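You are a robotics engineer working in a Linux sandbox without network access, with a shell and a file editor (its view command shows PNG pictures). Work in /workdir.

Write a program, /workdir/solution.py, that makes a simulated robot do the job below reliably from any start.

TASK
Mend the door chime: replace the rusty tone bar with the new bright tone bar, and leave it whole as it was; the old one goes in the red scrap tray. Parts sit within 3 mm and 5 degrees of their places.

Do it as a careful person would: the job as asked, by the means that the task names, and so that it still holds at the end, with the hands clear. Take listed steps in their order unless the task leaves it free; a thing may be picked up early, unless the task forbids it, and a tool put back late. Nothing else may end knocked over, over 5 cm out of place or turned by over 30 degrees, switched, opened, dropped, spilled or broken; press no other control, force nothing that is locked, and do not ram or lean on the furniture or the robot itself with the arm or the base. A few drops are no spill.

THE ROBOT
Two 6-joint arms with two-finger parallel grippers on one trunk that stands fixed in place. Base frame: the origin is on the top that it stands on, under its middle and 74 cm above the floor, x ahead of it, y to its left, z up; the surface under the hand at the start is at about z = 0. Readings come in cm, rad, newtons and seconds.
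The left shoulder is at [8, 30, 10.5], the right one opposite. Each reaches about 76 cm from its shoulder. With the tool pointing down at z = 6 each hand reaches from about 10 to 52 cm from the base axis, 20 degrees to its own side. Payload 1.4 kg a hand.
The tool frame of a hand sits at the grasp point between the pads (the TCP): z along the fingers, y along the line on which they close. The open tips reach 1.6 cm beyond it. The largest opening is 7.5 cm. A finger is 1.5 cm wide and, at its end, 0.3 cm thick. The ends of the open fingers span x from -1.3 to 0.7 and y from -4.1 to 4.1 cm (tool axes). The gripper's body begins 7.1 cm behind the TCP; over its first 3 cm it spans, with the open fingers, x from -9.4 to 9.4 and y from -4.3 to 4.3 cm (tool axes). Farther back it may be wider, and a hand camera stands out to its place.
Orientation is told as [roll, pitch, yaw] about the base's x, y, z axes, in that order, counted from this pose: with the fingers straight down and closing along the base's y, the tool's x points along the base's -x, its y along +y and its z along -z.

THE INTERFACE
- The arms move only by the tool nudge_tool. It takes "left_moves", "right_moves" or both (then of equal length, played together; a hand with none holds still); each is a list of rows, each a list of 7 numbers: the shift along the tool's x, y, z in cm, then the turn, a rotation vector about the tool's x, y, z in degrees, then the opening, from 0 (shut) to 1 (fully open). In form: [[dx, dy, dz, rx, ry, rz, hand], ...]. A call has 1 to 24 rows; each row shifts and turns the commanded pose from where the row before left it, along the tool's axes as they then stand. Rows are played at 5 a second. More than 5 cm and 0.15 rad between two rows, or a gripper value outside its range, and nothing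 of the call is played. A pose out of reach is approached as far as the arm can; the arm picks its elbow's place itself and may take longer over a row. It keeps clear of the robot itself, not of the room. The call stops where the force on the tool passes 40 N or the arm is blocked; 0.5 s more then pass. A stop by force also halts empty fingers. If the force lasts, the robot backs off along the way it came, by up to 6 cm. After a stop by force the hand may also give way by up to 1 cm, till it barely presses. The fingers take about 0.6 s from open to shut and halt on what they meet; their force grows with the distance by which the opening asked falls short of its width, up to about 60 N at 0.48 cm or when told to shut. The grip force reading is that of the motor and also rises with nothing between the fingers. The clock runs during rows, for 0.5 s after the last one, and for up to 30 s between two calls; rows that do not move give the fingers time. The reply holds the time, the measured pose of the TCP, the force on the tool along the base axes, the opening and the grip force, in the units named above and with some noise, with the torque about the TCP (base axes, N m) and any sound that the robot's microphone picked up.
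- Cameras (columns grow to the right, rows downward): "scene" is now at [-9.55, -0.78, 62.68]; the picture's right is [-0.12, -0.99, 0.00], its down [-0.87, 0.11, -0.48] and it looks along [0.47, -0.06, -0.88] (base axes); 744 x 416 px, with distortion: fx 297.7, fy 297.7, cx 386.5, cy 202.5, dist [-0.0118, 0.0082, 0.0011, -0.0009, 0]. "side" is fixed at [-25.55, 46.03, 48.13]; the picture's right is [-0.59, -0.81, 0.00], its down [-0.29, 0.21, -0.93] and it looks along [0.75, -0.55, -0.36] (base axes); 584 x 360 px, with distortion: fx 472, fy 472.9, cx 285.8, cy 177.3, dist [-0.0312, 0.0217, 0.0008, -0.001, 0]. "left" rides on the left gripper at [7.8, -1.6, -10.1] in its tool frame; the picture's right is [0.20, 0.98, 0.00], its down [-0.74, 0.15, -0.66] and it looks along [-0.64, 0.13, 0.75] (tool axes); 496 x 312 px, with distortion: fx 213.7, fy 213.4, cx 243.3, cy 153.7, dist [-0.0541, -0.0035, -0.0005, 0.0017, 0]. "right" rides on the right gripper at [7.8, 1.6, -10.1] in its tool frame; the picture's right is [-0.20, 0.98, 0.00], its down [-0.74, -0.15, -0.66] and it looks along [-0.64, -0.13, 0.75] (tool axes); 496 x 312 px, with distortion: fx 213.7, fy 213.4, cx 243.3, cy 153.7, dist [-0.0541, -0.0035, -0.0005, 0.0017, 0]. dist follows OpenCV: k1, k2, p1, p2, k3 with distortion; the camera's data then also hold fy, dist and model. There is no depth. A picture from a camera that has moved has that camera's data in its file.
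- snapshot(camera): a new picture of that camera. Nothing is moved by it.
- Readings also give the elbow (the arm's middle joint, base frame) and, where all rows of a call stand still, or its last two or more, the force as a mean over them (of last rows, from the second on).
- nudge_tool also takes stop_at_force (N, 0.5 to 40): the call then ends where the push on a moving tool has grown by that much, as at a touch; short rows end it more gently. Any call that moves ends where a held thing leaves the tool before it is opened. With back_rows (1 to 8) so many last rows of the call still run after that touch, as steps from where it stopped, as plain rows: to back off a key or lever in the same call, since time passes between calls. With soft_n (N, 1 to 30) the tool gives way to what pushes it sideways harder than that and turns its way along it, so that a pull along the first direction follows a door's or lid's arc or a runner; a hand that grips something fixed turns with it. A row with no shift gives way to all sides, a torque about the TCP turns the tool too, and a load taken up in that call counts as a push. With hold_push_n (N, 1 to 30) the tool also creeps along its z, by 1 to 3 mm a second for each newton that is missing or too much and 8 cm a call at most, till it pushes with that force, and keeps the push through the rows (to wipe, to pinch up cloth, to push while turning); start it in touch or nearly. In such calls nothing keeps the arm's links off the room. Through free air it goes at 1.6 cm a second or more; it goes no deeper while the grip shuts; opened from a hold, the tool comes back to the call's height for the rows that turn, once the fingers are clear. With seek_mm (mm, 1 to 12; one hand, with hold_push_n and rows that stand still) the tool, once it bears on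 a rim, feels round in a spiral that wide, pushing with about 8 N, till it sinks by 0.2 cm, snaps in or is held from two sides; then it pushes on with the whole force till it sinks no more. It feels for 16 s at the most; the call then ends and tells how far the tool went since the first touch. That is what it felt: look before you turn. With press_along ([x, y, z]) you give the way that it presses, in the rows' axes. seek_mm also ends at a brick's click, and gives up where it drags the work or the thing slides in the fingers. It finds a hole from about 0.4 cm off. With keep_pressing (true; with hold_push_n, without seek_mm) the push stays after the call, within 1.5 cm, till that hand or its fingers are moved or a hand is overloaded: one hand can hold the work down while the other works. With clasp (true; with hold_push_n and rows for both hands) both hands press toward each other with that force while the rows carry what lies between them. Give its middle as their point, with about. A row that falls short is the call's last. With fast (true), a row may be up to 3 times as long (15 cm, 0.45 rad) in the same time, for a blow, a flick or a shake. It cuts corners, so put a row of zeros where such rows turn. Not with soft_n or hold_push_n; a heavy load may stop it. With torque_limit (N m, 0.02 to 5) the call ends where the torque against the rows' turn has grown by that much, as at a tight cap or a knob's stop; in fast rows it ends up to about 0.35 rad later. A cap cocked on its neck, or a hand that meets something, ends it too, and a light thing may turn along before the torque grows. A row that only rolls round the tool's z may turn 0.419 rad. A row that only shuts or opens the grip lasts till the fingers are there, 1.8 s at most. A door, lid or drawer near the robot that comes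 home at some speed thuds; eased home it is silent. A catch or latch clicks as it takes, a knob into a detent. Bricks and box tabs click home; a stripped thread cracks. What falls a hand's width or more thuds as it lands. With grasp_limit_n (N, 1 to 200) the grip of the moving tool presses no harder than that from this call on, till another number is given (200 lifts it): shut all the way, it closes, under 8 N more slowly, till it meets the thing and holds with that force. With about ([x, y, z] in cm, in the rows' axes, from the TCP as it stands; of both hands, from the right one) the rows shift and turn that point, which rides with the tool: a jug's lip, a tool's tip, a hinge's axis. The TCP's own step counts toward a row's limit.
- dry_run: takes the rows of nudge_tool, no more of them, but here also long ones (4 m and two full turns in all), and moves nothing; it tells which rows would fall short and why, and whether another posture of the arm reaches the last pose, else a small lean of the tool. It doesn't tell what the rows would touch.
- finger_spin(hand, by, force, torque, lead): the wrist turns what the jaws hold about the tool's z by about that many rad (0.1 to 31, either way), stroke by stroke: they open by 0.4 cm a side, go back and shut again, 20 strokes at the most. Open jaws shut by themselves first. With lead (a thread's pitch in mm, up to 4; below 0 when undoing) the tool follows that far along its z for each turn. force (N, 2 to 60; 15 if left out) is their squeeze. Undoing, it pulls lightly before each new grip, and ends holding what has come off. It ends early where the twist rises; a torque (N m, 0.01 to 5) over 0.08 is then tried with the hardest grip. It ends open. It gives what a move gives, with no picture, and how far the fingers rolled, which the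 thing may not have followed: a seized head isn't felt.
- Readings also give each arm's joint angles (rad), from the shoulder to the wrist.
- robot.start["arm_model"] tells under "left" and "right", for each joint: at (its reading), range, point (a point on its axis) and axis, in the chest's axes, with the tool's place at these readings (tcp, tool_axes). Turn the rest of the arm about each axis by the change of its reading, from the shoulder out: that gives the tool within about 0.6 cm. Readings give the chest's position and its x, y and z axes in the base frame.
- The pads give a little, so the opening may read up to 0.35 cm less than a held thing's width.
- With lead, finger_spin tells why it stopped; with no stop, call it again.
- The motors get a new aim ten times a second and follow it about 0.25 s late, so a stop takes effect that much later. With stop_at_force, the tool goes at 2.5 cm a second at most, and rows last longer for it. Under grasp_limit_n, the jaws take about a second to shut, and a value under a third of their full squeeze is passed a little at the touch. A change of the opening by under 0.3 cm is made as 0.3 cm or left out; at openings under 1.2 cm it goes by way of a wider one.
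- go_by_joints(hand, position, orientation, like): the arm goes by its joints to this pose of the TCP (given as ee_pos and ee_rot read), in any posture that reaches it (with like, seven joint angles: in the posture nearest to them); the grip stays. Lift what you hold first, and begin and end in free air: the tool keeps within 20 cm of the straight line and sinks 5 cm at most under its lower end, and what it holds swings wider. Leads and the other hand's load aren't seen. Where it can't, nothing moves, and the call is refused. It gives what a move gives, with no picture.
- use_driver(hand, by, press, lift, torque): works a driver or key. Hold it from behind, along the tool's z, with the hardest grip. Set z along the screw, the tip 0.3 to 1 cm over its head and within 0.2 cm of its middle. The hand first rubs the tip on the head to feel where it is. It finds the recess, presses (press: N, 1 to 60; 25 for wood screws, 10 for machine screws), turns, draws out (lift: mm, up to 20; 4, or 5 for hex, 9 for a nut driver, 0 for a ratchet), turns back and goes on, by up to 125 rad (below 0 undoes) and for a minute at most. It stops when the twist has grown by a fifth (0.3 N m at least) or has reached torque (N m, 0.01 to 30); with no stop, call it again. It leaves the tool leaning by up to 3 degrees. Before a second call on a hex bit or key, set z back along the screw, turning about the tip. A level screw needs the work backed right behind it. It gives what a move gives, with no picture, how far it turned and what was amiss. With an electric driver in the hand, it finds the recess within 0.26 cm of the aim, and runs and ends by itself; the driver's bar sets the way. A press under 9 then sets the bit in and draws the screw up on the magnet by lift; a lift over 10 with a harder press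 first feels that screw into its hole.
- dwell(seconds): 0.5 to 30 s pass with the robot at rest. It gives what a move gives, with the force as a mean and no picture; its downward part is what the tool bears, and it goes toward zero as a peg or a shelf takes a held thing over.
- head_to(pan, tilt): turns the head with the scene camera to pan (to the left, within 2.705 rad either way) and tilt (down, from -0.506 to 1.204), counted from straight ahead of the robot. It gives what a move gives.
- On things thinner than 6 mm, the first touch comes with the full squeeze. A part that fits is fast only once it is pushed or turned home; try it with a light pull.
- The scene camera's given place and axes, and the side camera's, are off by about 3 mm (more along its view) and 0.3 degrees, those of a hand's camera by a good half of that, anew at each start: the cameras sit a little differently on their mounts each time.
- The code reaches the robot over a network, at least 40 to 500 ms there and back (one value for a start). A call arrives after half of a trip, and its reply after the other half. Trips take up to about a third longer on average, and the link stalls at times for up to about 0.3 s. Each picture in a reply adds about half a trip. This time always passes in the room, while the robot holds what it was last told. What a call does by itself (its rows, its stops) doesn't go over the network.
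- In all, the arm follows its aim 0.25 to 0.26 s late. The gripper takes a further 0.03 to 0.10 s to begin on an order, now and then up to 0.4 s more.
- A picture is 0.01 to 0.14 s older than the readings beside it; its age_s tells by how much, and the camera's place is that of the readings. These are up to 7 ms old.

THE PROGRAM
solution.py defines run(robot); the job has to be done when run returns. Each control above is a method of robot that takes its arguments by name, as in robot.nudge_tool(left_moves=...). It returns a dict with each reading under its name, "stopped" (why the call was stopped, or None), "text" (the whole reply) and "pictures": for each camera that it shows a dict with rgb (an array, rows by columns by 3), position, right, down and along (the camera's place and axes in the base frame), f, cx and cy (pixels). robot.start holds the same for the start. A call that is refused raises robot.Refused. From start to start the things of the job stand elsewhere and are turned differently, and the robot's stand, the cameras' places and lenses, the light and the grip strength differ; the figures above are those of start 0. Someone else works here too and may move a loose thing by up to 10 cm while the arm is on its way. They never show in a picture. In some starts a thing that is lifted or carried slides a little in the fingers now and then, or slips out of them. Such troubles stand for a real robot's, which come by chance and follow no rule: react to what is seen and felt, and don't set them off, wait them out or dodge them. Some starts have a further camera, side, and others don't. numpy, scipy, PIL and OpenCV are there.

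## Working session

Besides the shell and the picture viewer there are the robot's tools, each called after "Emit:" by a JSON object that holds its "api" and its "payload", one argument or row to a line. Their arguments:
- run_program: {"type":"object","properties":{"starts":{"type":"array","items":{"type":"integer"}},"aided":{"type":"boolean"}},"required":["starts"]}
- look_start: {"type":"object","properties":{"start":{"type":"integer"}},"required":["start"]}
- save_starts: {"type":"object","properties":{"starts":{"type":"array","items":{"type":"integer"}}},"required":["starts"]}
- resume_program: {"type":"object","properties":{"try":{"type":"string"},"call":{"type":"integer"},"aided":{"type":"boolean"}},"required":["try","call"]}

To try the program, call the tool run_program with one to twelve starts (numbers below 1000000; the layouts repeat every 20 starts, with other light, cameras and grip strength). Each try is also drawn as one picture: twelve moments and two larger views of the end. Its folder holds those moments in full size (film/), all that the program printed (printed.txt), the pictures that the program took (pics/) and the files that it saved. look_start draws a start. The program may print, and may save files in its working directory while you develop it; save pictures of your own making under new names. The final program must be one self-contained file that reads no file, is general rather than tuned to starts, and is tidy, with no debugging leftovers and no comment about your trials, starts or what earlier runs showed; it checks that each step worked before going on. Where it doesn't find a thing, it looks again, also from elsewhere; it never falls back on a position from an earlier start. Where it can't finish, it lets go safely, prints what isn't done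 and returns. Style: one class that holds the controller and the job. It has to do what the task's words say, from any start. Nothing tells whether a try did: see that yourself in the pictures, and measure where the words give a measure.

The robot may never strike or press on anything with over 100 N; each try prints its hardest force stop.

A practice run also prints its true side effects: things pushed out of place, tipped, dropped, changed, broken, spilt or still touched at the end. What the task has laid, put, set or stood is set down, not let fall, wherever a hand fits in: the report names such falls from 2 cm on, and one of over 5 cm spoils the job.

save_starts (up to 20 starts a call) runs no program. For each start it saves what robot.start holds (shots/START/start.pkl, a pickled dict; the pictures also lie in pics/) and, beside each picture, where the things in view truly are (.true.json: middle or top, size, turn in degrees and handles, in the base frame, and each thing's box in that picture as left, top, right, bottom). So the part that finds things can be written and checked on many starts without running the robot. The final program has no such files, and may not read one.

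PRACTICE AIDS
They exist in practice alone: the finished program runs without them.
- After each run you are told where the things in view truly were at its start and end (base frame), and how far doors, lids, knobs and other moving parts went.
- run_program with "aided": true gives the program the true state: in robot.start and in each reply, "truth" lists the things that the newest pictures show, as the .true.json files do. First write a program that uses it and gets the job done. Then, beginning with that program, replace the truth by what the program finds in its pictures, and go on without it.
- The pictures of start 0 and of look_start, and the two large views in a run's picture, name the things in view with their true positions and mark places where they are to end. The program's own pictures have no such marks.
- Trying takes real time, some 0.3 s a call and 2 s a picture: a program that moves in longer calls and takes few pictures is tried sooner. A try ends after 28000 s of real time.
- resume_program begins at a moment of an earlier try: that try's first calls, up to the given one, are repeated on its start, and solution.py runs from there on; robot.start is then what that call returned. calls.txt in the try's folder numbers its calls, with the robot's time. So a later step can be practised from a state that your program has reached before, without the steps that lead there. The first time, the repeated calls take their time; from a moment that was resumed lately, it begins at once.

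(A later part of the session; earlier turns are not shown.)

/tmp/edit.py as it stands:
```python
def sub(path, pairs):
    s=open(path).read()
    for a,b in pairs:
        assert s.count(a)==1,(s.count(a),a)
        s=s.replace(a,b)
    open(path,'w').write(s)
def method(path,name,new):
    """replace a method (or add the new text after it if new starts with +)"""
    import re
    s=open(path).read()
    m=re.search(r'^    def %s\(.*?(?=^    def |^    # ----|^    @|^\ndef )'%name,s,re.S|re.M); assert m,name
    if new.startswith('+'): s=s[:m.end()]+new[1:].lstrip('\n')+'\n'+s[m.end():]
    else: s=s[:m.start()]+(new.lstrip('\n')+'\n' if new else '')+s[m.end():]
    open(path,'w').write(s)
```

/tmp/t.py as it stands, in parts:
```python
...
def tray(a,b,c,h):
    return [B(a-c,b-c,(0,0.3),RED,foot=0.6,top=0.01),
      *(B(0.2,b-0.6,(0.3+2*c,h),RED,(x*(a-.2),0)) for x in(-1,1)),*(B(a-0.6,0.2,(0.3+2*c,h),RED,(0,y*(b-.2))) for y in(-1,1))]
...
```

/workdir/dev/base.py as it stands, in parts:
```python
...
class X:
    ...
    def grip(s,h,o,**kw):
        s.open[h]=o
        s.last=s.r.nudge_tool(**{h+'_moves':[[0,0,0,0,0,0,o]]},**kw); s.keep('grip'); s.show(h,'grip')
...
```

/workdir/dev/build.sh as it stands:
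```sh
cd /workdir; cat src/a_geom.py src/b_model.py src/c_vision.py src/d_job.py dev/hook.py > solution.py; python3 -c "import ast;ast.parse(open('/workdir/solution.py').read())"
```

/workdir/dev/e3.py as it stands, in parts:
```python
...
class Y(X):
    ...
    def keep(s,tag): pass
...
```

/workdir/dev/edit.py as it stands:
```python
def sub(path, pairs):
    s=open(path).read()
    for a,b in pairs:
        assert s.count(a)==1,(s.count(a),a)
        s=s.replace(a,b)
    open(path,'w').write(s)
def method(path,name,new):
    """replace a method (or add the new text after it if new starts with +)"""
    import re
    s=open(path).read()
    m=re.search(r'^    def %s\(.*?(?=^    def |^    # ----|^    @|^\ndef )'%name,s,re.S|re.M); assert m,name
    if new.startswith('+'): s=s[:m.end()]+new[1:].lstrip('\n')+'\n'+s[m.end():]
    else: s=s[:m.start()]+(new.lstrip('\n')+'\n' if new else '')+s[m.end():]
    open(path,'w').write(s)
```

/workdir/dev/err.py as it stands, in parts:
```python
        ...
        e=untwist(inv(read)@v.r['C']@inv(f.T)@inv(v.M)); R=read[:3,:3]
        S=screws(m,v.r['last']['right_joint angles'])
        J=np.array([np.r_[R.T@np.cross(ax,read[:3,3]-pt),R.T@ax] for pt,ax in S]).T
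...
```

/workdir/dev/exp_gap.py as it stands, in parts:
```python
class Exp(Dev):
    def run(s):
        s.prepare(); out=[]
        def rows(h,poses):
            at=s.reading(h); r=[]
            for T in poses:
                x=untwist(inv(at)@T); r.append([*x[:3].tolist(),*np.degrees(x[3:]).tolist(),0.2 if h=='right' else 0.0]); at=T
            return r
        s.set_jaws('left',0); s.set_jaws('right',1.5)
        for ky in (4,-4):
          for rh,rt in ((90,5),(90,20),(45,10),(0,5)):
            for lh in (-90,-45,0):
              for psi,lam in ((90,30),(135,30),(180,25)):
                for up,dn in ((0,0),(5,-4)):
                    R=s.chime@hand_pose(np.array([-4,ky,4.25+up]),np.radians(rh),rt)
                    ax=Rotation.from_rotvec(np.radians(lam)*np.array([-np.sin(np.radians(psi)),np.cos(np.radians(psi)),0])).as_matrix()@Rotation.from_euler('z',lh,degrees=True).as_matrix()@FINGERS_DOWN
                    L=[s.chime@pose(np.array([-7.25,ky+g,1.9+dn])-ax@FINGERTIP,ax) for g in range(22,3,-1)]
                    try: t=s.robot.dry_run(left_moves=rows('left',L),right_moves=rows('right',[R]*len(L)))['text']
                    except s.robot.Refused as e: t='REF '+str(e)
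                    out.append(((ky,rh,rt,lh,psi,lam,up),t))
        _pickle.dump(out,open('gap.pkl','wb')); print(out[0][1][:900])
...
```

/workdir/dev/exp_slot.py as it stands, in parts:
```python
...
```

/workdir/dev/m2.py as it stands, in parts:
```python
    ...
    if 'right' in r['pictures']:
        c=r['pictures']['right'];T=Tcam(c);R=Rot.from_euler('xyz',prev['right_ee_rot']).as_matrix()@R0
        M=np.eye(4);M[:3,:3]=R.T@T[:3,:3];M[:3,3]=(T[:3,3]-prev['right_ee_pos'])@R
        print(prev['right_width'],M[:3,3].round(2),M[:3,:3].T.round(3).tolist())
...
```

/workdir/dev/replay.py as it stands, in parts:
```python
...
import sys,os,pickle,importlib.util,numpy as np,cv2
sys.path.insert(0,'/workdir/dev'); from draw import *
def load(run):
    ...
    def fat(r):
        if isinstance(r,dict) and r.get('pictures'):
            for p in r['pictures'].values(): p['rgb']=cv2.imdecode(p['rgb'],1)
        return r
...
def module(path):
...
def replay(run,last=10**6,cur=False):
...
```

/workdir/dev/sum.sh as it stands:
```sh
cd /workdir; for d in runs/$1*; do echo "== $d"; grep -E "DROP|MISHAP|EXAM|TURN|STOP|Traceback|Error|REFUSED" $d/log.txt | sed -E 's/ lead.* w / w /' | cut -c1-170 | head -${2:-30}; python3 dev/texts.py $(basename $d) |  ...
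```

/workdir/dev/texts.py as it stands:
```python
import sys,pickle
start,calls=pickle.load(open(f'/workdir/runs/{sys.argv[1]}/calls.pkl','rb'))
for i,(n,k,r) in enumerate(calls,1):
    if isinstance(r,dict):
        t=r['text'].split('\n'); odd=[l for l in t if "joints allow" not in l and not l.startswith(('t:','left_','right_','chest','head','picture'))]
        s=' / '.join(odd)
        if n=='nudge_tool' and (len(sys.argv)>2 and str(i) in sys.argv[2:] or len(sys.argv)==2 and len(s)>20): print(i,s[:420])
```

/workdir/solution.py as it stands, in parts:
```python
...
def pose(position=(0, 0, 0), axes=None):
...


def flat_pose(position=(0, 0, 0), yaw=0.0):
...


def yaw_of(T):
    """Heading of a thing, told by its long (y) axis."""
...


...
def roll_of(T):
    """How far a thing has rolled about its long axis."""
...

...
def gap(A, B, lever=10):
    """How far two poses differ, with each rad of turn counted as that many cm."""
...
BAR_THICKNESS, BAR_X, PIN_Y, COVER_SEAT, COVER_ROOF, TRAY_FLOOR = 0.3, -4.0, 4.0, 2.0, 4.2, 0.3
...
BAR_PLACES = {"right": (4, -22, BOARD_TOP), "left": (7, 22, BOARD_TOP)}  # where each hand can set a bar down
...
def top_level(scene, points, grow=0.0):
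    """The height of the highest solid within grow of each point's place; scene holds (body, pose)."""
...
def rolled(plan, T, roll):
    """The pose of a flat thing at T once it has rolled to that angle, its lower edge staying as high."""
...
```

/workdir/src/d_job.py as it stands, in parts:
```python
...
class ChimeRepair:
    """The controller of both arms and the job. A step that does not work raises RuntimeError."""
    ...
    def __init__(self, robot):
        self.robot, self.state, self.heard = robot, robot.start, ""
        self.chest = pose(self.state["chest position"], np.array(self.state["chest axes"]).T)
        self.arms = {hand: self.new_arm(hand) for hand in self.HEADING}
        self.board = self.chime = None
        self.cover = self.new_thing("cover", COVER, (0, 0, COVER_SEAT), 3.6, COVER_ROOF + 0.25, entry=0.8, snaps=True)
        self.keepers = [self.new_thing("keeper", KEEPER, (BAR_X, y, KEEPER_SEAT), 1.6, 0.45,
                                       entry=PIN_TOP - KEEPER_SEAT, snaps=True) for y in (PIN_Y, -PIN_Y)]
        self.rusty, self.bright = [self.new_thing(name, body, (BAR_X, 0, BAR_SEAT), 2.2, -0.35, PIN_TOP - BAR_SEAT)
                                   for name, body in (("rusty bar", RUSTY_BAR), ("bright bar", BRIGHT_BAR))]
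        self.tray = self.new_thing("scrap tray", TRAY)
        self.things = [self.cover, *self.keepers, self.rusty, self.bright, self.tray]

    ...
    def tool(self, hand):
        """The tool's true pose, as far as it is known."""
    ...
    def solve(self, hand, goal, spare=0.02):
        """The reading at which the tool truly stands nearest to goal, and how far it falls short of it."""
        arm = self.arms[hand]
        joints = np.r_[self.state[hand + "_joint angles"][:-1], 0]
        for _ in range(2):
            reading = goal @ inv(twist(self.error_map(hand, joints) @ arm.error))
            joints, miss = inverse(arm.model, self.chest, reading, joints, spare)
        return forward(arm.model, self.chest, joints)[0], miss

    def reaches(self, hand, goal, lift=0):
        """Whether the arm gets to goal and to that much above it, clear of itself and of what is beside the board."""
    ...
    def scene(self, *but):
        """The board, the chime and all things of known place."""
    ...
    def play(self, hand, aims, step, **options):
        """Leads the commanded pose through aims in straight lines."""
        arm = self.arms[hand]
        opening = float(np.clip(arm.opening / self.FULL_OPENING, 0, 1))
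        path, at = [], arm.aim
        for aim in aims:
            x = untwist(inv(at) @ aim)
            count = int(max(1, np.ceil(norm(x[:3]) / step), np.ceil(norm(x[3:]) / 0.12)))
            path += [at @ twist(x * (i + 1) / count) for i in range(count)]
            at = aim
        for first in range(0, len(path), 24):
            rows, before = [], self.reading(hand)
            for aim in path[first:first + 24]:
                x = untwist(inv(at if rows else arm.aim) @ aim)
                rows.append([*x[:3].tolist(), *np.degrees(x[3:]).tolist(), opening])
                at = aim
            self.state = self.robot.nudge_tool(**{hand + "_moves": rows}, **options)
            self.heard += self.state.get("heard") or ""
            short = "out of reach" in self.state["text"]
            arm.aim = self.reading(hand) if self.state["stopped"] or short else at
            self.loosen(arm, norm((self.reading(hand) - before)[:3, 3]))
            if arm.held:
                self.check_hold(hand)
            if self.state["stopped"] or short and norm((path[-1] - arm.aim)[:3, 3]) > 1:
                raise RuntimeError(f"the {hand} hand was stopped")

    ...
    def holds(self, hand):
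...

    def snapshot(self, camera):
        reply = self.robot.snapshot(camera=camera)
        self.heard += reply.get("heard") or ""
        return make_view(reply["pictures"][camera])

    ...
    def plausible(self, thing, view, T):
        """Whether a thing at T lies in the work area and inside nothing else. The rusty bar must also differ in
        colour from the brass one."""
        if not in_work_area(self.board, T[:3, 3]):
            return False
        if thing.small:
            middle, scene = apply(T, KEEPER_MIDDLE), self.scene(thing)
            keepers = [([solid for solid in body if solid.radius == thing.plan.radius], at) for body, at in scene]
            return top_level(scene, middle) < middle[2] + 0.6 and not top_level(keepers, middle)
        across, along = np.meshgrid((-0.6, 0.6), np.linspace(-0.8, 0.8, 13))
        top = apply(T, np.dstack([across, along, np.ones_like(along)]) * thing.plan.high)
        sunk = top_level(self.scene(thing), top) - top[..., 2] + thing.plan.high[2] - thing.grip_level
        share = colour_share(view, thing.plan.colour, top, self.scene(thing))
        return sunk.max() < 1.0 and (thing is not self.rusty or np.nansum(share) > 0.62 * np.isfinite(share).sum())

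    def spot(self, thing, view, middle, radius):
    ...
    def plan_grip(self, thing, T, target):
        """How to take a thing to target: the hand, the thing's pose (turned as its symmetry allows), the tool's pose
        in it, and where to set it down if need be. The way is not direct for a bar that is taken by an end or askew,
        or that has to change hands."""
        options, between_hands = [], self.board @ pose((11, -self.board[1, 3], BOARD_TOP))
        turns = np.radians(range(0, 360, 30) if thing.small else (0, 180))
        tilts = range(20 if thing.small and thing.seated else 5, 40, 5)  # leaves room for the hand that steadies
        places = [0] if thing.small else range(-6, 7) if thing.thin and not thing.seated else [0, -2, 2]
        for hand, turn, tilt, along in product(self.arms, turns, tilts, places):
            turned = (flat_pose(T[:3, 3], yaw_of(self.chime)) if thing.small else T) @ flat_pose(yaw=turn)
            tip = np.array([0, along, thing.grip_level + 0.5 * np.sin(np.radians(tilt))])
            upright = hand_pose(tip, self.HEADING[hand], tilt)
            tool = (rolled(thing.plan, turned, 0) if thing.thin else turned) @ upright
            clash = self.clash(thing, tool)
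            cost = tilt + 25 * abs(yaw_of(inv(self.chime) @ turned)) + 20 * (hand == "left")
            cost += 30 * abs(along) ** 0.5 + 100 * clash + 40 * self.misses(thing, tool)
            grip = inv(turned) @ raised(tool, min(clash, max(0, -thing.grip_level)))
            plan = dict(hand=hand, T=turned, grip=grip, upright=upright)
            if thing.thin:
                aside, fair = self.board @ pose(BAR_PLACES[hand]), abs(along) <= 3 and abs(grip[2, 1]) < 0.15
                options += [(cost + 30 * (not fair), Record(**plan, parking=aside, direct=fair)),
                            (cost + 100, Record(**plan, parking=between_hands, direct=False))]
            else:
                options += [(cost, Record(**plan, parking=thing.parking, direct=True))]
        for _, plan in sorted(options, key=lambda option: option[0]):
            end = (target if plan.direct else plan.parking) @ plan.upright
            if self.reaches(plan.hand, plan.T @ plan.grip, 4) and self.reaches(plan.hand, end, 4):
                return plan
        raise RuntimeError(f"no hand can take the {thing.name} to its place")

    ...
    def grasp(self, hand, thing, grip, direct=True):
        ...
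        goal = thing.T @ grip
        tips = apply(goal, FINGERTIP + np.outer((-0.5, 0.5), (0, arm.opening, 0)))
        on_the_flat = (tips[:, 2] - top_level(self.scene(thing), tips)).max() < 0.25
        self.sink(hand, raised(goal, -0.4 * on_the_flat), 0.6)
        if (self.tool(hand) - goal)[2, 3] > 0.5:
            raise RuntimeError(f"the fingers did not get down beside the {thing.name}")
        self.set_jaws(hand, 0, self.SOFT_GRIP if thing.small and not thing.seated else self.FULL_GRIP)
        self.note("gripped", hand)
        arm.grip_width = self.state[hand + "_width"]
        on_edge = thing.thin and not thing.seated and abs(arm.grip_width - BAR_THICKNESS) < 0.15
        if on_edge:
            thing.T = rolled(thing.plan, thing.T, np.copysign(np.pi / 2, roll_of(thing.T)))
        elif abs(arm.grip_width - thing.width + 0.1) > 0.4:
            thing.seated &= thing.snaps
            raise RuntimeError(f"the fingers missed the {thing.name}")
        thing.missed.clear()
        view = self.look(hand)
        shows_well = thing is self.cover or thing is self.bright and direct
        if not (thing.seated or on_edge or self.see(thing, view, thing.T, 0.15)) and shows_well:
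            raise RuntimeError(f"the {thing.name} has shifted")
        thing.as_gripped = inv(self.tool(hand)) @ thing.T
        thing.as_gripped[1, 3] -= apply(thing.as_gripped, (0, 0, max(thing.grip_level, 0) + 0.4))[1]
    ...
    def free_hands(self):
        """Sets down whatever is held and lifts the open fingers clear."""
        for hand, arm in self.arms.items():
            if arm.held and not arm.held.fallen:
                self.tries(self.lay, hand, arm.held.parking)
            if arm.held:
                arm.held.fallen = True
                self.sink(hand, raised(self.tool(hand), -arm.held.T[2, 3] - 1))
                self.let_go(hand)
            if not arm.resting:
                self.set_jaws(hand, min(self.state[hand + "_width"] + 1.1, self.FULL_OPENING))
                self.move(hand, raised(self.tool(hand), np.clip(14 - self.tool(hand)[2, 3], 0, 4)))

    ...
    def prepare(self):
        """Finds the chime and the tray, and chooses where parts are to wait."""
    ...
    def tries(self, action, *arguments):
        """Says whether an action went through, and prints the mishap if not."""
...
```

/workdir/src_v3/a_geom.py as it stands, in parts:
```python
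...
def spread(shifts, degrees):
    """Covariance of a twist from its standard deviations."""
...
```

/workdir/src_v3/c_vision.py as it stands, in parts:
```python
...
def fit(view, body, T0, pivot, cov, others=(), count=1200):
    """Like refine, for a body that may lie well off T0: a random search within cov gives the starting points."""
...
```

```bash
cd /workdir; cat > /tmp/e.py <<'E'
import sys; sys.path.insert(0,'/workdir/dev')
from edit import *
p='src/d_job.py'
method(p,'check_hold','''
    def on_edge(self, hand, thing):
        """Whether the fingers have a loose bar by its faces; its pose is then rolled to suit."""
        if not thing.thin or thing.seated or abs(self.state[hand + "_width"] - BAR_THICKNESS) > 0.15:
            return False
        thing.T = rolled(thing.plan, thing.T, np.copysign(np.pi / 2, roll_of(thing.T)))
        return True

    def check_hold(self, hand):
        arm = self.arms[hand]
        thing, left = arm.held, "left the tool" in (self.state["stopped"] or "")
        thing.T = self.tool(hand) @ thing.in_hand
        if self.holds(hand) and not left:
            return
        if not left and self.on_edge(hand, thing):
            arm.grip_width = self.state[hand + "_width"]
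            thing.in_hand = thing.as_gripped = inv(self.tool(hand)) @ thing.T
            raise RuntimeError(f"the {thing.name} has rolled over in the fingers")
        arm.held, thing.fallen = None, True
        level = top_level(self.scene(thing), thing.T[:3, 3])
        thing.T = flat_pose((*thing.T[:2, 3], min(level, thing.T[2, 3])), yaw_of(thing.T))
        raise RuntimeError(f"the {thing.name} slipped out of the fingers")
''')
sub(p,[('''        arm.grip_width = self.state[hand + "_width"]
        on_edge = thing.thin and not thing.seated and abs(arm.grip_width - BAR_THICKNESS) < 0.15
        if on_edge:
            thing.T = rolled(thing.plan, thing.T, np.copysign(np.pi / 2, roll_of(thing.T)))
        elif abs(arm.grip_width - thing.width + 0.1) > 0.4:
''','''        arm.grip_width, on_edge = self.state[hand + "_width"], self.on_edge(hand, thing)
        if not on_edge and abs(arm.grip_width - thing.width + 0.1) > 0.4:
'''),
('''            if arm.held and not arm.held.fallen:
                self.tries(self.lay, hand, arm.held.parking)
''','''            for _ in range(2):
                if arm.held and not arm.held.fallen:
                    self.tries(self.lay, hand, arm.held.parking)
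'''),
('''        """Whether a thing at T lies in the work area and inside nothing else. The rusty bar must also differ in
        colour from the brass one."""''','''        """Whether a thing at T lies in the work area and inside nothing else. A bar must also differ in colour from
        the brass one."""'''),
('''        return sunk.max() < 1.0 and (thing is not self.rusty or np.nansum(share) > 0.62 * np.isfinite(share).sum())
''','''        least = 0.62 if thing is self.rusty else 0.2
        return sunk.max() < 1.0 and (not thing.thin or np.nansum(share) > least * np.isfinite(share).sum())
'''),
('''            end = (target if plan.direct else plan.parking) @ plan.upright
            if self.reaches(plan.hand, plan.T @ plan.grip, 4) and self.reaches(plan.hand, end, 4):
                return plan
''','''            end = target if plan.direct else plan.parking
            helps = plan.direct or gap(T, end, 0) > 3
            if helps and all(self.reaches(plan.hand, tool, 4) for tool in (plan.T @ plan.grip, end @ plan.upright)):
                return plan
'''),
])
E
python /tmp/e.py; sh dev/build.sh; cat dev/exp_slot.py >> solution.py; echo "" >> solution.py; echo "Slot.ATTEMPTS=8" >> solution.py; python - <<'E'
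import sys,pickle,time; sys.path.insert(0,'/workdir/dev')
from replay import *
S=module('/workdir/solution.py')
class R:
    class Refused(Exception): pass
for n in (0,1,2,8,12,14):
    r=R(); r.start=pickle.load(open(f'/workdir/shots/{n}/start.pkl','rb')); j=S.ChimeRepair(r); j.prepare()
    for t in (j.cover,*j.keepers): t.T=t.parking; t.seated=False
    j.rusty.seated=False
    for b,target in((j.rusty,j.tray.T@S.pose((0,0,.3))),(j.bright,j.chime@S.pose(j.bright.seat))):
        for st in S.BAR_PLACES.values():
            b.T=j.board@S.pose(st); out=[]; t0=time.time()
            for _ in range(4):
                try: p=j.plan_grip(b,b.T,target)
                except RuntimeError: out.append('X'); break
                out.append((p.hand[0],round(np.degrees(np.arccos(-p.grip[2,2]))),round(p.upright[1,3]),p.direct))
                if p.direct: break
                b.T=p.parking
            print(n,b.name,st[1],out,'%.1f'%(time.time()-t0))
        b.T=target
E
```

```text
0 rusty bar -22 [('r', 25, 0, np.True_)] 0.5
0 rusty bar 22 [('l', 5, 0, np.True_)] 0.5
0 bright bar -22 [('r', 5, 0, np.True_)] 0.4
0 bright bar 22 [('r', 35, -1, np.True_)] 0.6
1 rusty bar -22 [('r', 15, 0, np.True_)] 0.4
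1 rusty bar 22 [('r', 25, 0, np.True_)] 0.5
1 bright bar -22 [('r', 5, 0, np.True_)] 0.4
1 bright bar 22 [('r', 25, 0, np.True_)] 0.5
2 rusty bar -22 [('r', 5, 0, np.True_)] 0.4
2 rusty bar 22 [('r', 15, 0, np.True_)] 0.4
2 bright bar -22 [('r', 5, 0, np.True_)] 0.4
2 bright bar 22 [('r', 15, 0, np.True_)] 0.4
8 rusty bar -22 [('r', 30, -1, False), ('l', 30, 1, np.True_)] 4.9
8 rusty bar 22 [('l', 5, 0, np.True_)] 0.5
8 bright bar -22 [('r', 5, 0, np.True_)] 0.4
8 bright bar 22 [('l', 5, 0, np.True_)] 0.5
12 rusty bar -22 [('r', 30, -1, np.True_)] 0.6
12 rusty bar 22 [('l', 5, 0, np.True_)] 0.6
12 bright bar -22 [('r', 5, 0, np.True_)] 0.5
12 bright bar 22 [('l', 15, 0, np.True_)] 0.8
14 rusty bar -22 [('r', 35, -1, np.True_)] 0.7
14 rusty bar 22 [('l', 5, 0, np.True_)] 0.6
14 bright bar -22 [('r', 5, 0, np.True_)] 0.5
14 bright bar 22 [('l', 15, 0, np.True_)] 0.8
```

Emit:
{"api": "run_program", "payload": {
  "starts": [21,28]
}}

```text
start 21: the program ran to its end; ended at 478 s after 400 calls; force stops 0; side effects: none; picture: runs/031_start21/film.png
truly, at the start (base frame, cm): bright tone bar middle [31.9, -38.5, 2.2], turned -90.0 degrees; chime cover middle [34.4, -13.0, 4.8], turned -90.0 degrees; red scrap tray top [32.4, 13.0, 1.5], turned -90.0 degrees; chime test plate middle [34.4, -13.0, 3.1], turned -90.0 degrees; chime repair board middle [38.4, -13.0, 1.0], turned -90.0 degrees; red scrap tray middle [32.4, 13.0, 2.7], turned -90.0 degrees; door chime leaflet middle [62.9, -10.8, 13.3], turned -92.0 degrees; orange crew t-shirt middle [44.1, -61.1, 4.6], its own corners (two of the hem, then the upper outer ends) [[48.4, -51.3, 0.2], [46.5, -54.5, 0.2], [40.1, -51.5, 3.1], [41.5, -51.6, 0.4]], the middle of its top edge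 [42.0, -67.0, 7.9], 12% lying open
truly, at the end (base frame, cm): brass tone bar middle [38.4, -13.0, 3.8], turned -90.0 degrees; bright tone bar middle [30.4, -12.9, 3.8], turned -89.0 degrees; rubber keeper middle [38.4, -9.0, 4.7], turned -90.0 degrees; rubber keeper middle [30.4, -9.0, 4.7], turned -97.0 degrees; rubber keeper middle [30.4, -17.0, 4.7], turned -89.0 degrees; chime cover middle [34.4, -13.0, 4.8], turned -90.0 degrees; rusty tone bar middle [32.5, 10.0, 1.8], turned -90.0 degrees; red scrap tray top [32.4, 10.3, 1.5], turned -90.0 degrees; orange crew t-shirt middle [44.1, -61.1, 4.6], its own corners (two of the hem, then the upper outer ends) [[48.4, -51.3, 0.2], [46.5, -54.5, 0.2], [40.1, -51.5, 3.1], [41.5, -51.6, 0.4]], the middle of its top edge [42.0, -67.0, 7.9], 12% lying open; chime test plate middle [34.4, -13.0, 3.1], turned -90.0 degrees; red scrap tray middle [32.4, 10.3, 2.7], turned -90.0 degrees; chime repair board middle [38.4, -13.0, 1.0], turned -90.0 degrees
The rusty bar slipped out of the fingers.
The rusty bar has to be set down and taken anew.
The bright bar slipped out of the fingers.
The right hand met something on its way.
The chime is mended.

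start 28: the program ran to its end; ended at 580 s after 480 calls; force stops 0; side effects: none; picture: runs/031_start28/film.png
truly, at the start (base frame, cm): bright tone bar middle [36.9, -28.5, 2.2], turned -90.0 degrees; chime cover middle [39.4, -3.0, 4.8], turned -90.0 degrees; red scrap tray top [37.4, 23.0, 1.5], turned -90.0 degrees; red scrap tray middle [37.4, 23.0, 2.7], turned -90.0 degrees; orange crew t-shirt middle [49.1, -51.1, 4.6], its own corners (two of the hem, then the upper outer ends) [[53.4, -41.3, 0.2], [51.5, -44.5, 0.2], [45.1, -41.5, 3.1], [46.5, -41.6, 0.4]], the middle of its top edge [47.0, -57.0, 7.9], 12% lying open; chime test plate middle [39.4, -3.0, 3.1], turned -90.0 degrees; chime repair board middle [43.4, -3.0, 1.0], turned -90.0 degrees; door chime leaflet middle [67.7, -1.0, 13.3], turned -89.0 degrees
truly, at the end (base frame, cm): bright tone bar middle [35.4, -3.0, 3.8], turned -90.0 degrees; rubber keeper middle [35.4, 1.0, 4.7], turned -98.0 degrees; chime cover middle [39.4, -3.0, 4.8], turned -89.0 degrees; rusty tone bar middle [37.4, 23.1, 1.8], turned -90.0 degrees; red scrap tray top [37.4, 23.0, 1.5], turned -90.0 degrees; orange crew t-shirt middle [49.1, -51.1, 4.6], its own corners (two of the hem, then the upper outer ends) [[53.4, -41.3, 0.2], [51.5, -44.5, 0.2], [45.1, -41.5, 3.1], [46.5, -41.6, 0.4]], the middle of its top edge [47.0, -57.0, 7.9], 12% lying open; red scrap tray middle [37.4, 23.0, 2.7], turned -90.0 degrees; chime test plate middle [39.4, -3.0, 3.1], turned -90.0 degrees; chime repair board middle [43.4, -3.0, 1.0], turned -90.0 degrees
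The rusty bar slipped out of the fingers.
The rusty bar has to be set down and taken anew.
The rusty bar is not where it was set down.
The rusty bar has to be set down and taken anew.
The rusty bar has to be set down and taken anew.
The bright bar slipped out of the fingers.
The right hand met something on its way.
The bright bar slipped out of the fingers.
The chime is mended.
```

```bash
cd /workdir; grep -n "scrap tray" runs/031_start21/log.txt | cut -c1-150; sh dev/sum.sh 031 | cut -c1-150; for r in 21 28; do n=$(grep "met something" runs/031_start$r/log.txt | head -1 | awk '{print $1}'); awk -v n=$n '$1>=n-8 && $1<=n+16' runs/031_start$r/log.txt | grep -v " look " | awk '!/ see / || (/ see / && $7>0.85)' | cut -c1-165; echo; done
```

```text
1:  0   0.0 see scrap tray sc 0.89 sup 34 at [-2.21 25.94 1.20][-0.0 0.0 -0.2] x [0.70 -0.06 0.00][-0.0 0.0 -0.0]
2:  0   0.0 see scrap tray sc 0.39 sup 14 at [-2.37 17.15 1.20][-0.0 -0.0 -1.8] x [0.60 -0.31 0.00][-0.0 -0.0 3.4]
3:  0   0.0 see scrap tray sc 0.31 sup 11 at [-2.28 34.40 1.20][0.0 -0.0 0.9] x [0.59 -0.16 0.00][0.0 -0.0 -3.9]
209:159 207.9 see scrap tray sc 0.35 sup 23 at [-2.09 25.94 1.44][-0.2 -0.1 -1.9] x [0.12 -0.00 0.24][-0.2 -0.1 -1.7]
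210:159 207.9 see scrap tray sc 0.21 sup 13 at [-0.72 20.37 4.81][0.0 -0.0 -2.0] x [2.00 0.11 -0.00][0.0 -0.0 3.2]
213:162 218.0 see scrap tray sc 0.98 sup 37 at [-1.94 23.32 1.20][-0.0 0.0 -0.2] x [0.48 0.31 -0.00][-0.0 0.0 0.0]
214:162 218.0 see scrap tray sc 0.23 sup 8 at [-2.70 31.28 1.20][0.0 0.0 6.0] x [0.73 0.15 0.00][0.0 0.0 -3.8]
215:162 218.0 see scrap tray sc 0.28 sup 12 at [-3.25 16.35 1.20][0.0 -0.0 -10.2] x [-0.04 1.35 0.00][0.0 -0.0 0.0]
216:162 218.0 see scrap tray sc 0.98 sup 37 at [-1.94 23.32 1.20][-0.0 0.0 -0.2] x [0.48 0.31 -0.00][-0.0 0.0 0.0]
217:162 218.0 see scrap tray sc 0.23 sup 8 at [-2.70 31.28 1.20][0.0 0.0 6.0] x [0.73 0.15 0.00][0.0 0.0 -3.8]
218:162 218.0 see scrap tray sc 0.28 sup 12 at [-3.25 16.35 1.20][0.0 -0.0 -10.2] x [-0.04 1.35 0.00][0.0 -0.0 0.0]
222:165 228.5 see scrap tray sc 0.90 sup 55 at [-2.00 23.22 1.49][-0.5 -0.9 0.0] x [-0.08 -0.08 0.29][-0.5 -0.9 0.2]
== runs/031_start21
108 136.4 DROP r tip [-3.24 0.93 5.45] w 2.08 thing [-3.24 0.96 5.61][-0.5 -0.4 0.2] rusty bar
110 138.4 MISHAP the rusty bar slipped out of the fingers
130 165.6 MISHAP the rusty bar has to be set down and taken anew
187 256.5 DROP r tip [-3.23 -2.37 5.45] w 2.11 thing [-3.23 -2.40 5.81][-0.1 -0.3 0.5] bright bar
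189 259.0 MISHAP the bright bar slipped out of the fingers
208 283.2 MISHAP the right hand met something on its way
== runs/031_start28
108 137.6 DROP l tip [-3.50 2.46 5.08] w 2.11 thing [-3.50 2.47 5.36][0.5 0.5 -0.3] rusty bar
110 139.4 MISHAP the rusty bar slipped out of the fingers
124 162.0 MISHAP the rusty bar has to be set down and taken anew
133 174.1 MISHAP the rusty bar is not where it was set down
157 207.8 MISHAP the rusty bar has to be set down and taken anew
202 291.4 MISHAP the rusty bar has to be set down and taken anew
259 354.5 DROP r tip [-3.25 -3.30 5.37] w 2.11 thing [-3.25 -3.29 5.74][0.4 -0.4 0.2] bright bar
261 356.3 MISHAP the bright bar slipped out of the fingers
278 377.5 MISHAP the right hand met something on its way
303   STOP stopped in row 7 (right hand): the held thing left the tool; the commanded pose is now the measured one
303 404.9 MISHAP the bright bar slipped out of the fingers
201 273.9 settled r tip [-2.30 -6.77 4.06] lead [-0.04 -0.18 0.23] F [-1.0 0.1 -0.6] w 3.25 off [-0.06 0.00 0.01]
202 275.0 sink r tip [-2.06 -6.79 3.91] lead [-0.22 -0.15 -0.20] F [1.0 -0.3 0.5] w 3.25 off [0.17 -0.03 0.92]
203 276.0 sink r tip [-2.18 -6.79 3.32] lead [-0.22 -0.12 -0.22] F [0.2 0.7 0.5] w 3.25 off [0.05 -0.03 0.33]
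204 276.9 sink r tip [-2.29 -6.79 3.04] lead [-0.14 -0.10 -0.21] F [-0.5 -0.4 0.1] w 3.25 off [-0.06 -0.03 0.05]
205 277.9 gripped r tip [-2.31 -6.80 3.09] lead [-0.12 -0.08 -0.25] F [1.0 0.1 0.6] w 0.26 
207 281.7 move r tip [-2.12 -9.78 3.23] lead [-0.11 -3.83 0.11] F [-1.5 10.2 2.3] w 0.26 thing [-1.86 -5.89 4.87][6.0 -90.2 -3.0] off [0.17 3.81 -0.23]
208 283.2 MISHAP the right hand met something on its way
209 287.3 move r tip [3.00 -26.22 2.33] lead [0.11 0.08 -0.13] F [-1.8 -0.9 -0.4] w 0.26 thing [3.73 -22.16 3.27][-1.5 -73.0 1.5] off [-0.28 -0.14 -0.24]
211 288.4 sink r tip [3.31 -26.19 1.99] lead [-0.00 0.10 -0.20] F [0.5 -0.7 -1.0] w 0.26 thing [4.04 -22.08 2.95][-2.5 -73.2 2.2] off [0.03 -0.05 1.92]
212 289.3 sink r tip [3.53 -26.23 1.65] lead [-0.22 0.18 -0.24] F [0.0 0.6 -1.0] w 0.26 thing [4.24 -22.12 2.61][-2.5 -73.7 2.3] off [0.23 -0.09 1.59]
213 290.1 sink r tip [3.47 -26.20 1.54] lead [-0.32 0.21 -0.53] F [0.8 -0.1 3.3] w 0.26 thing [4.17 -22.08 2.50][-2.5 -73.7 2.4] off [0.17 -0.06 1.48]
214 291.0 sink r tip [3.47 -26.15 1.51] lead [-0.43 0.20 -0.89] F [1.5 0.4 5.6] w 0.26 thing [4.16 -22.03 2.48][-2.4 -74.0 2.5] off [0.16 -0.00 1.45]
215 291.9 sink r tip [3.45 -26.20 1.51] lead [-0.51 0.25 -1.28] F [2.3 0.3 6.2] w 0.26 thing [4.14 -22.08 2.47][-2.6 -74.3 2.5] off [0.13 -0.05 1.46]
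218 296.1 move r tip [2.28 -26.35 4.29] lead [-0.13 0.05 -0.03] F [0.8 -0.3 -0.9] w 3.25 off [-0.00 -0.11 -0.37]
219 296.1 see bright bar sc 0.98 sup 43 at [4.85 -21.68 1.35][-0.3 -0.0 -0.2] x [0.76 0.41 0.15][-0.3 -0.0 -0.7]
221 299.0 move r tip [2.57 -26.66 7.75] lead [-0.28 0.20 0.04] F [0.8 0.4 -0.3] w 4.37 off [0.09 -0.27 -0.50]
222 301.1 move r tip [4.93 -22.07 4.24] lead [-0.06 0.31 -0.05] F [0.0 0.5 0.0] w 3.76 off [0.09 -0.36 -0.16]
223 301.1 see bright bar sc 1.00 sup 70 at [4.85 -21.68 1.38][-0.6 -0.1 -0.5] x [0.01 0.00 0.04][-0.3 -0.1 -0.3]
224 303.2 move r tip [4.98 -22.06 2.45] lead [-0.07 0.28 -0.38] F [0.1 0.1 -0.9] w 3.76 off [0.12 -0.35 0.15]

270 367.6 settled r tip [-2.11 -6.54 3.71] lead [-0.15 0.19 -0.06] F [-0.5 -0.1 0.2] w 3.30 off [0.02 -0.02 -0.05]
271 368.6 sink r tip [-2.07 -6.47 3.16] lead [-0.20 0.15 -0.12] F [-0.9 -0.6 -0.2] w 3.30 off [0.06 0.05 0.86]
272 369.6 sink r tip [-2.11 -6.51 2.92] lead [-0.20 0.16 -0.49] F [-0.3 0.7 2.8] w 3.30 off [0.02 0.01 0.63]
273 370.6 sink r tip [-2.16 -6.56 2.81] lead [-0.15 0.21 -0.87] F [2.0 1.1 4.0] w 3.30 off [-0.04 -0.04 0.51]
275 372.6 gripped r tip [-2.30 -6.62 2.96] lead [0.03 0.30 -0.09] F [-0.5 -1.0 0.6] w 0.23 
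277 376.1 move r tip [-2.03 -8.84 2.99] lead [-0.01 -3.55 0.29] F [-0.5 8.9 1.6] w 0.23 thing [-1.86 -5.82 4.41][7.3 -90.7 -1.3] off [0.03 3.62 -0.30]
278 377.5 MISHAP the right hand met something on its way
279 381.8 move r tip [2.93 -25.44 2.18] lead [0.14 0.26 -0.09] F [-0.8 0.2 -1.0] w 0.23 thing [3.58 -22.31 3.15][-0.5 -76.5 0.2] off [-0.50 -0.31 -0.48]
281 382.8 sink r tip [3.20 -25.43 1.72] lead [0.15 0.35 -0.05] F [-2.3 -0.4 -1.0] w 0.23 thing [3.89 -22.17 2.76][-2.6 -76.2 2.7] off [-0.13 -0.15 1.68]
282 383.6 sink r tip [3.28 -25.34 1.53] lead [0.15 0.36 -0.26] F [-0.2 0.0 0.8] w 0.23 thing [3.97 -22.08 2.57][-2.5 -76.1 2.8] off [-0.04 -0.06 1.50]
283 384.4 sink r tip [3.29 -25.35 1.51] lead [0.17 0.41 -0.64] F [-0.3 0.7 2.1] w 0.23 thing [3.98 -22.09 2.55][-2.5 -76.1 2.8] off [-0.03 -0.07 1.47]
284 385.2 sink r tip [3.32 -25.40 1.49] lead [0.16 0.51 -1.02] F [-1.8 -0.1 3.5] w 0.23 thing [4.01 -22.14 2.53][-2.6 -76.2 2.7] off [-0.00 -0.12 1.46]
285 386.0 sink r tip [3.35 -25.25 1.48] lead [0.14 0.45 -1.41] F [-0.1 0.3 5.4] w 0.23 thing [4.04 -21.99 2.52][-2.7 -76.4 2.7] off [0.01 0.03 1.45]
288 389.6 move r tip [2.24 -25.74 4.00] lead [-0.14 0.22 0.17] F [0.2 0.0 -1.2] w 3.33 off [-0.02 -0.31 -0.59]
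289 389.6 see bright bar sc 0.98 sup 45 at [4.68 -22.02 1.48][-0.2 -0.1 -0.8] x [0.69 0.12 0.28][-0.2 -0.1 -1.2]
291 392.4 move r tip [2.29 -26.11 7.30] lead [-0.18 0.22 0.22] F [1.8 0.3 -0.2] w 4.46 off [-0.00 -0.32 -0.72]
292 394.6 move r tip [4.91 -22.56 4.29] lead [-0.17 0.45 -0.12] F [-0.2 0.2 1.0] w 3.83 off [0.22 -0.52 -0.11]
293 394.6 see bright bar sc 1.00 sup 70 at [4.82 -21.86 1.34][-0.4 -0.0 -0.9] x [0.14 0.16 -0.14][-0.1 0.0 -0.1]
294 396.6 move r tip [5.08 -22.48 2.36] lead [-0.22 0.53 -0.36] F [1.2 -0.8 0.4] w 3.83 off [0.24 -0.60 0.06]
```

```bash
cd /workdir; awk '$1>=150 && $1<=166' runs/031_start21/log.txt | grep -v sink | cut -c1-150 | head -24; python dev/replay.py 031_start21 159 165 >/dev/null 2>&1
```

```text
150 192.4 look right sc 0.78 sup 90 x [0.00 -0.06 0.00][0.1 -0.0 0.1] g [0.6 0.6 0.6]
150 192.4 see rusty bar sc 0.83 sup 34 at [4.87 -21.70 1.15][4.8 -0.8 1.2] x [0.03 0.07 -0.12][-0.1 -0.0 -0.1]
150 192.4 settled r tip [4.98 -21.80 2.45] lead [-0.25 -0.00 -0.17] F [-0.2 0.8 0.2] w 3.83 off [0.11 -0.09 0.11]
155 198.2 gripped r tip [4.77 -21.61 1.58] lead [-0.08 -0.12 -0.07] F [-0.4 0.7 0.6] w 2.08 
156 198.2 look right sc 0.69 sup 51 x [-0.00 -0.06 0.00][0.1 -0.0 0.1] g [0.6 0.6 0.6]
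156 198.2 see rusty bar sc 0.70 sup 21 at [4.79 -21.62 1.16][4.8 -0.7 2.0] x [-0.08 0.08 0.01][-0.0 -0.0 0.8]
158 207.9 move r tip [-2.15 25.66 4.63] lead [0.20 0.29 0.83] F [2.6 1.8 0.7] w 2.08 thing [-2.15 25.61 4.21][-1.6 0.5 0.1] off [0.08 -0.28 -0.99]
159 207.9 look right sc 0.00 sup 0 x [-0.00 0.00 -0.00][-0.0 -0.0 -0.0] g [0.8 0.9 1.2]
159 207.9 see rusty bar sc 0.46 sup 22 at [-2.00 25.70 4.48][-2.3 0.1 0.2] x [-0.01 -0.08 0.10][-1.2 -0.0 0.2]
159 207.9 see scrap tray sc 0.35 sup 23 at [-2.09 25.94 1.44][-0.2 -0.1 -1.9] x [0.12 -0.00 0.24][-0.2 -0.1 -1.7]
159 207.9 see scrap tray sc 0.21 sup 13 at [-0.72 20.37 4.81][0.0 -0.0 -2.0] x [2.00 0.11 -0.00][0.0 -0.0 3.2]
161 218.0 move r tip [-3.64 -29.38 11.59] lead [0.02 -0.48 0.25] F [0.5 -0.1 -1.2] w 2.08 thing [-3.61 -29.47 11.18][-5.1 -4.1 -1.8] off [-0.06 0.73 -
162 218.0 look scene sc 0.95 sup 97 x [-0.02 0.06 0.32][-0.1 -0.0 0.1] g [1.1 1.1 1.1]
162 218.0 see scrap tray sc 0.98 sup 37 at [-1.94 23.32 1.20][-0.0 0.0 -0.2] x [0.48 0.31 -0.00][-0.0 0.0 0.0]
162 218.0 see scrap tray sc 0.23 sup 8 at [-2.70 31.28 1.20][0.0 0.0 6.0] x [0.73 0.15 0.00][0.0 0.0 -3.8]
162 218.0 see scrap tray sc 0.28 sup 12 at [-3.25 16.35 1.20][0.0 -0.0 -10.2] x [-0.04 1.35 0.00][0.0 -0.0 0.0]
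162 218.0 see scrap tray sc 0.98 sup 37 at [-1.94 23.32 1.20][-0.0 0.0 -0.2] x [0.48 0.31 -0.00][-0.0 0.0 0.0]
162 218.0 see scrap tray sc 0.23 sup 8 at [-2.70 31.28 1.20][0.0 0.0 6.0] x [0.73 0.15 0.00][0.0 0.0 -3.8]
162 218.0 see scrap tray sc 0.28 sup 12 at [-3.25 16.35 1.20][0.0 -0.0 -10.2] x [-0.04 1.35 0.00][0.0 -0.0 0.0]
164 228.5 move r tip [-1.66 23.36 5.97] lead [-0.09 -0.04 -0.46] F [1.1 2.0 0.4] w 2.08 thing [-1.65 23.32 5.55][-0.1 -0.8 0.2] off [0.27 0.01 0.35]
165 228.5 look right sc 0.92 sup 16 x [-0.14 0.04 -0.15][0.2 -0.3 -0.1] g [0.8 0.8 0.9]
165 228.5 see rusty bar sc 0.81 sup 39 at [-1.58 22.94 5.39][-2.8 -0.6 -0.4] x [0.03 -0.28 0.10][-2.4 0.0 -0.7]
165 228.5 see scrap tray sc 0.90 sup 55 at [-2.00 23.22 1.49][-0.5 -0.9 0.0] x [-0.08 -0.08 0.29][-0.5 -0.9 0.2]
166 229.9 move r tip [-1.92 23.71 3.05] lead [-0.08 -0.12 0.42] F [-0.9 0.2 -1.1] w 2.08 thing [-1.88 23.39 2.71][-0.7 -0.6 0.1] off [0.12 0.19 -0.48]
```

View /tmp/a.png

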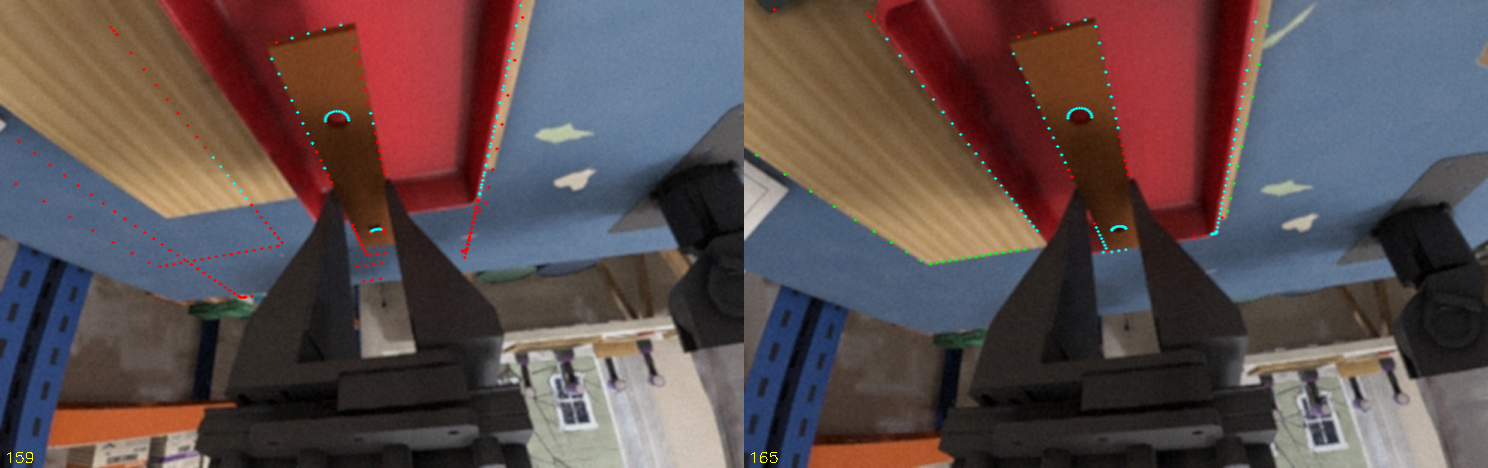

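```bash
cd /workdir; cat > /tmp/p.py <<'E'
import sys,io,contextlib; sys.path.insert(0,'/workdir/dev')
from replay import *
np.set_printoptions(precision=2,suppress=True,linewidth=170)
for run,ns in (('031_start21',(159,165)),):
    st,calls=load(run)
    for n in range(156,166):
        name,k,r=calls[n-1]
        if name=='snapshot':
            p=list(r['pictures'].values())[0]; print(n,'snap',p['position'],p['along'],p.get('age_s'),r.get('t'),r.get('right_joint angles'),r['text'][:200])
        else: print(n,r['t'],len(k.get('right_moves',[])),r['right_ee_pos'],r['right_ee_rot'],r['right_joint angles'],r['right_contact_force'],r['stopped'])
    with contextlib.redirect_stdout(io.StringIO()): S,job=replay(run,max(ns))
    for n in ns:
        v,f=job.keep[n]; C=S.inv(job.board)@v.camera; print(n,'cam',C[:3,3],C[:3,2])
        T0=S.inv(v.camera)@job.board
        g=S.fit(v,S.BOARD,T0,np.eye(4),S.spread((2,2,2),(1,1,1)),[(S.TRAY,S.inv(v.camera)@job.tray.T)],count=6000)
        C=S.inv(g.T); print('  fit',g.score,g.support,C[:3,3],C[:3,2])
    print(calls[157][2]['text'])
E
python /tmp/p.py | cut -c1-330
```

```text
156 snap [ 39.05 -45.56   8.61] [ 0.03  0.91 -0.41] 0.026 None None taken
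157 204.2 24 [35.72, -7.35, 8.24] [0.087, -0.3, 1.597] [0.614, 0.401, 0.0, 1.491, 1.154, 1.272, -0.983] [0.2, -0.4, -0.6] None
158 207.9 15 [33.72, 10.8, 5.63] [0.07, -0.232, 1.587] [0.96, 1.051, 0.0, 0.501, 1.442, 1.379, -0.62] [2.6, 1.8, 0.7] None
159 snap [33.04  1.01 13.77] [ 0.07  0.81 -0.59] 0.037 None None taken
160 214.1 24 [31.86, -21.48, 10.18] [0.119, -0.269, 1.578] [0.293, 0.084, 0.0, 1.812, 1.286, 1.281, -1.307] [1.6, 0.8, -0.1] None
161 218.0 16 [30.96, -41.16, 12.8] [0.037, -0.295, 1.568] [-0.433, 0.08, 0.0, 1.712, 1.508, 1.319, -2.025] [0.5, -0.1, -1.2] None
162 snap [-8.98 -0.31 63.24] [ 0.55 -0.02 -0.84] 0.024 None None taken
163 224.8 24 [32.61, -10.11, 8.54] [0.064, -0.237, 1.588] [0.632, 0.255, 0.0, 1.676, 1.127, 1.34, -0.953] [0.2, -0.2, -1.1] None
164 228.5 15 [34.12, 8.53, 6.89] [0.049, -0.258, 1.595] [0.927, 0.857, 0.0, 0.81, 1.3, 1.372, -0.658] [1.1, 2.0, 0.4] None
165 snap [33.24 -1.55 14.62] [ 0.08  0.82 -0.57] 0.044 None None taken
159 cam [-3.61 14.91 13.46] [ 0.13  0.85 -0.52]
  fit 0.72 9.0 [-2.08 16.53 16.07] [ 0.12  0.85 -0.51]
165 cam [-3.31 12.25 14.23] [ 0.13  0.85 -0.51]
  fit 1.0 17.0 [-3.43 12.18 14.16] [ 0.13  0.85 -0.51]
t: 207.9
left_ee_pos: [31.63, 42.18, 13.97]
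left_ee_rot: [0.044, -0.199, -1.555]
left_contact_force: [0.5, -0.5, -0.3]
left_torque: [0.01, 0.01, -0.02]
left_width: 0.0
left_finger_force: 42.1
left_joint angles: [-0.421, 0.016, 0.0, 1.731, 1.433, 1.37, -1.974]
left_elbow: [8.21, 31.01, 36.9]
right_ee_pos: [33.72, 10.8, 5.63]
right_ee_rot: [0.07, -0.232, 1.587]
right_contact_force: [2.6, 1.8, 0.7]
right_torque: [0.02, 0.01, 0.01]
right_width: 2.08
right_finger_force: 54.3
right_joint angles: [0.96, 1.051, 0.0, 0.501, 1.442, 1.379, -0.62]
right_elbow: [20.32, -9.59, 23.59]
right joints allow a turn about the tool's z of: [0.175, -1.396]
chest position: [-0.01, -0.01, 10.49]
chest axes: [[1.0, 0.0, 0.0], [0.0, 1.0, 0.0], [0.0, 0.0, 1.0]]
head pan, tilt: [-0.044, 0.991]
```

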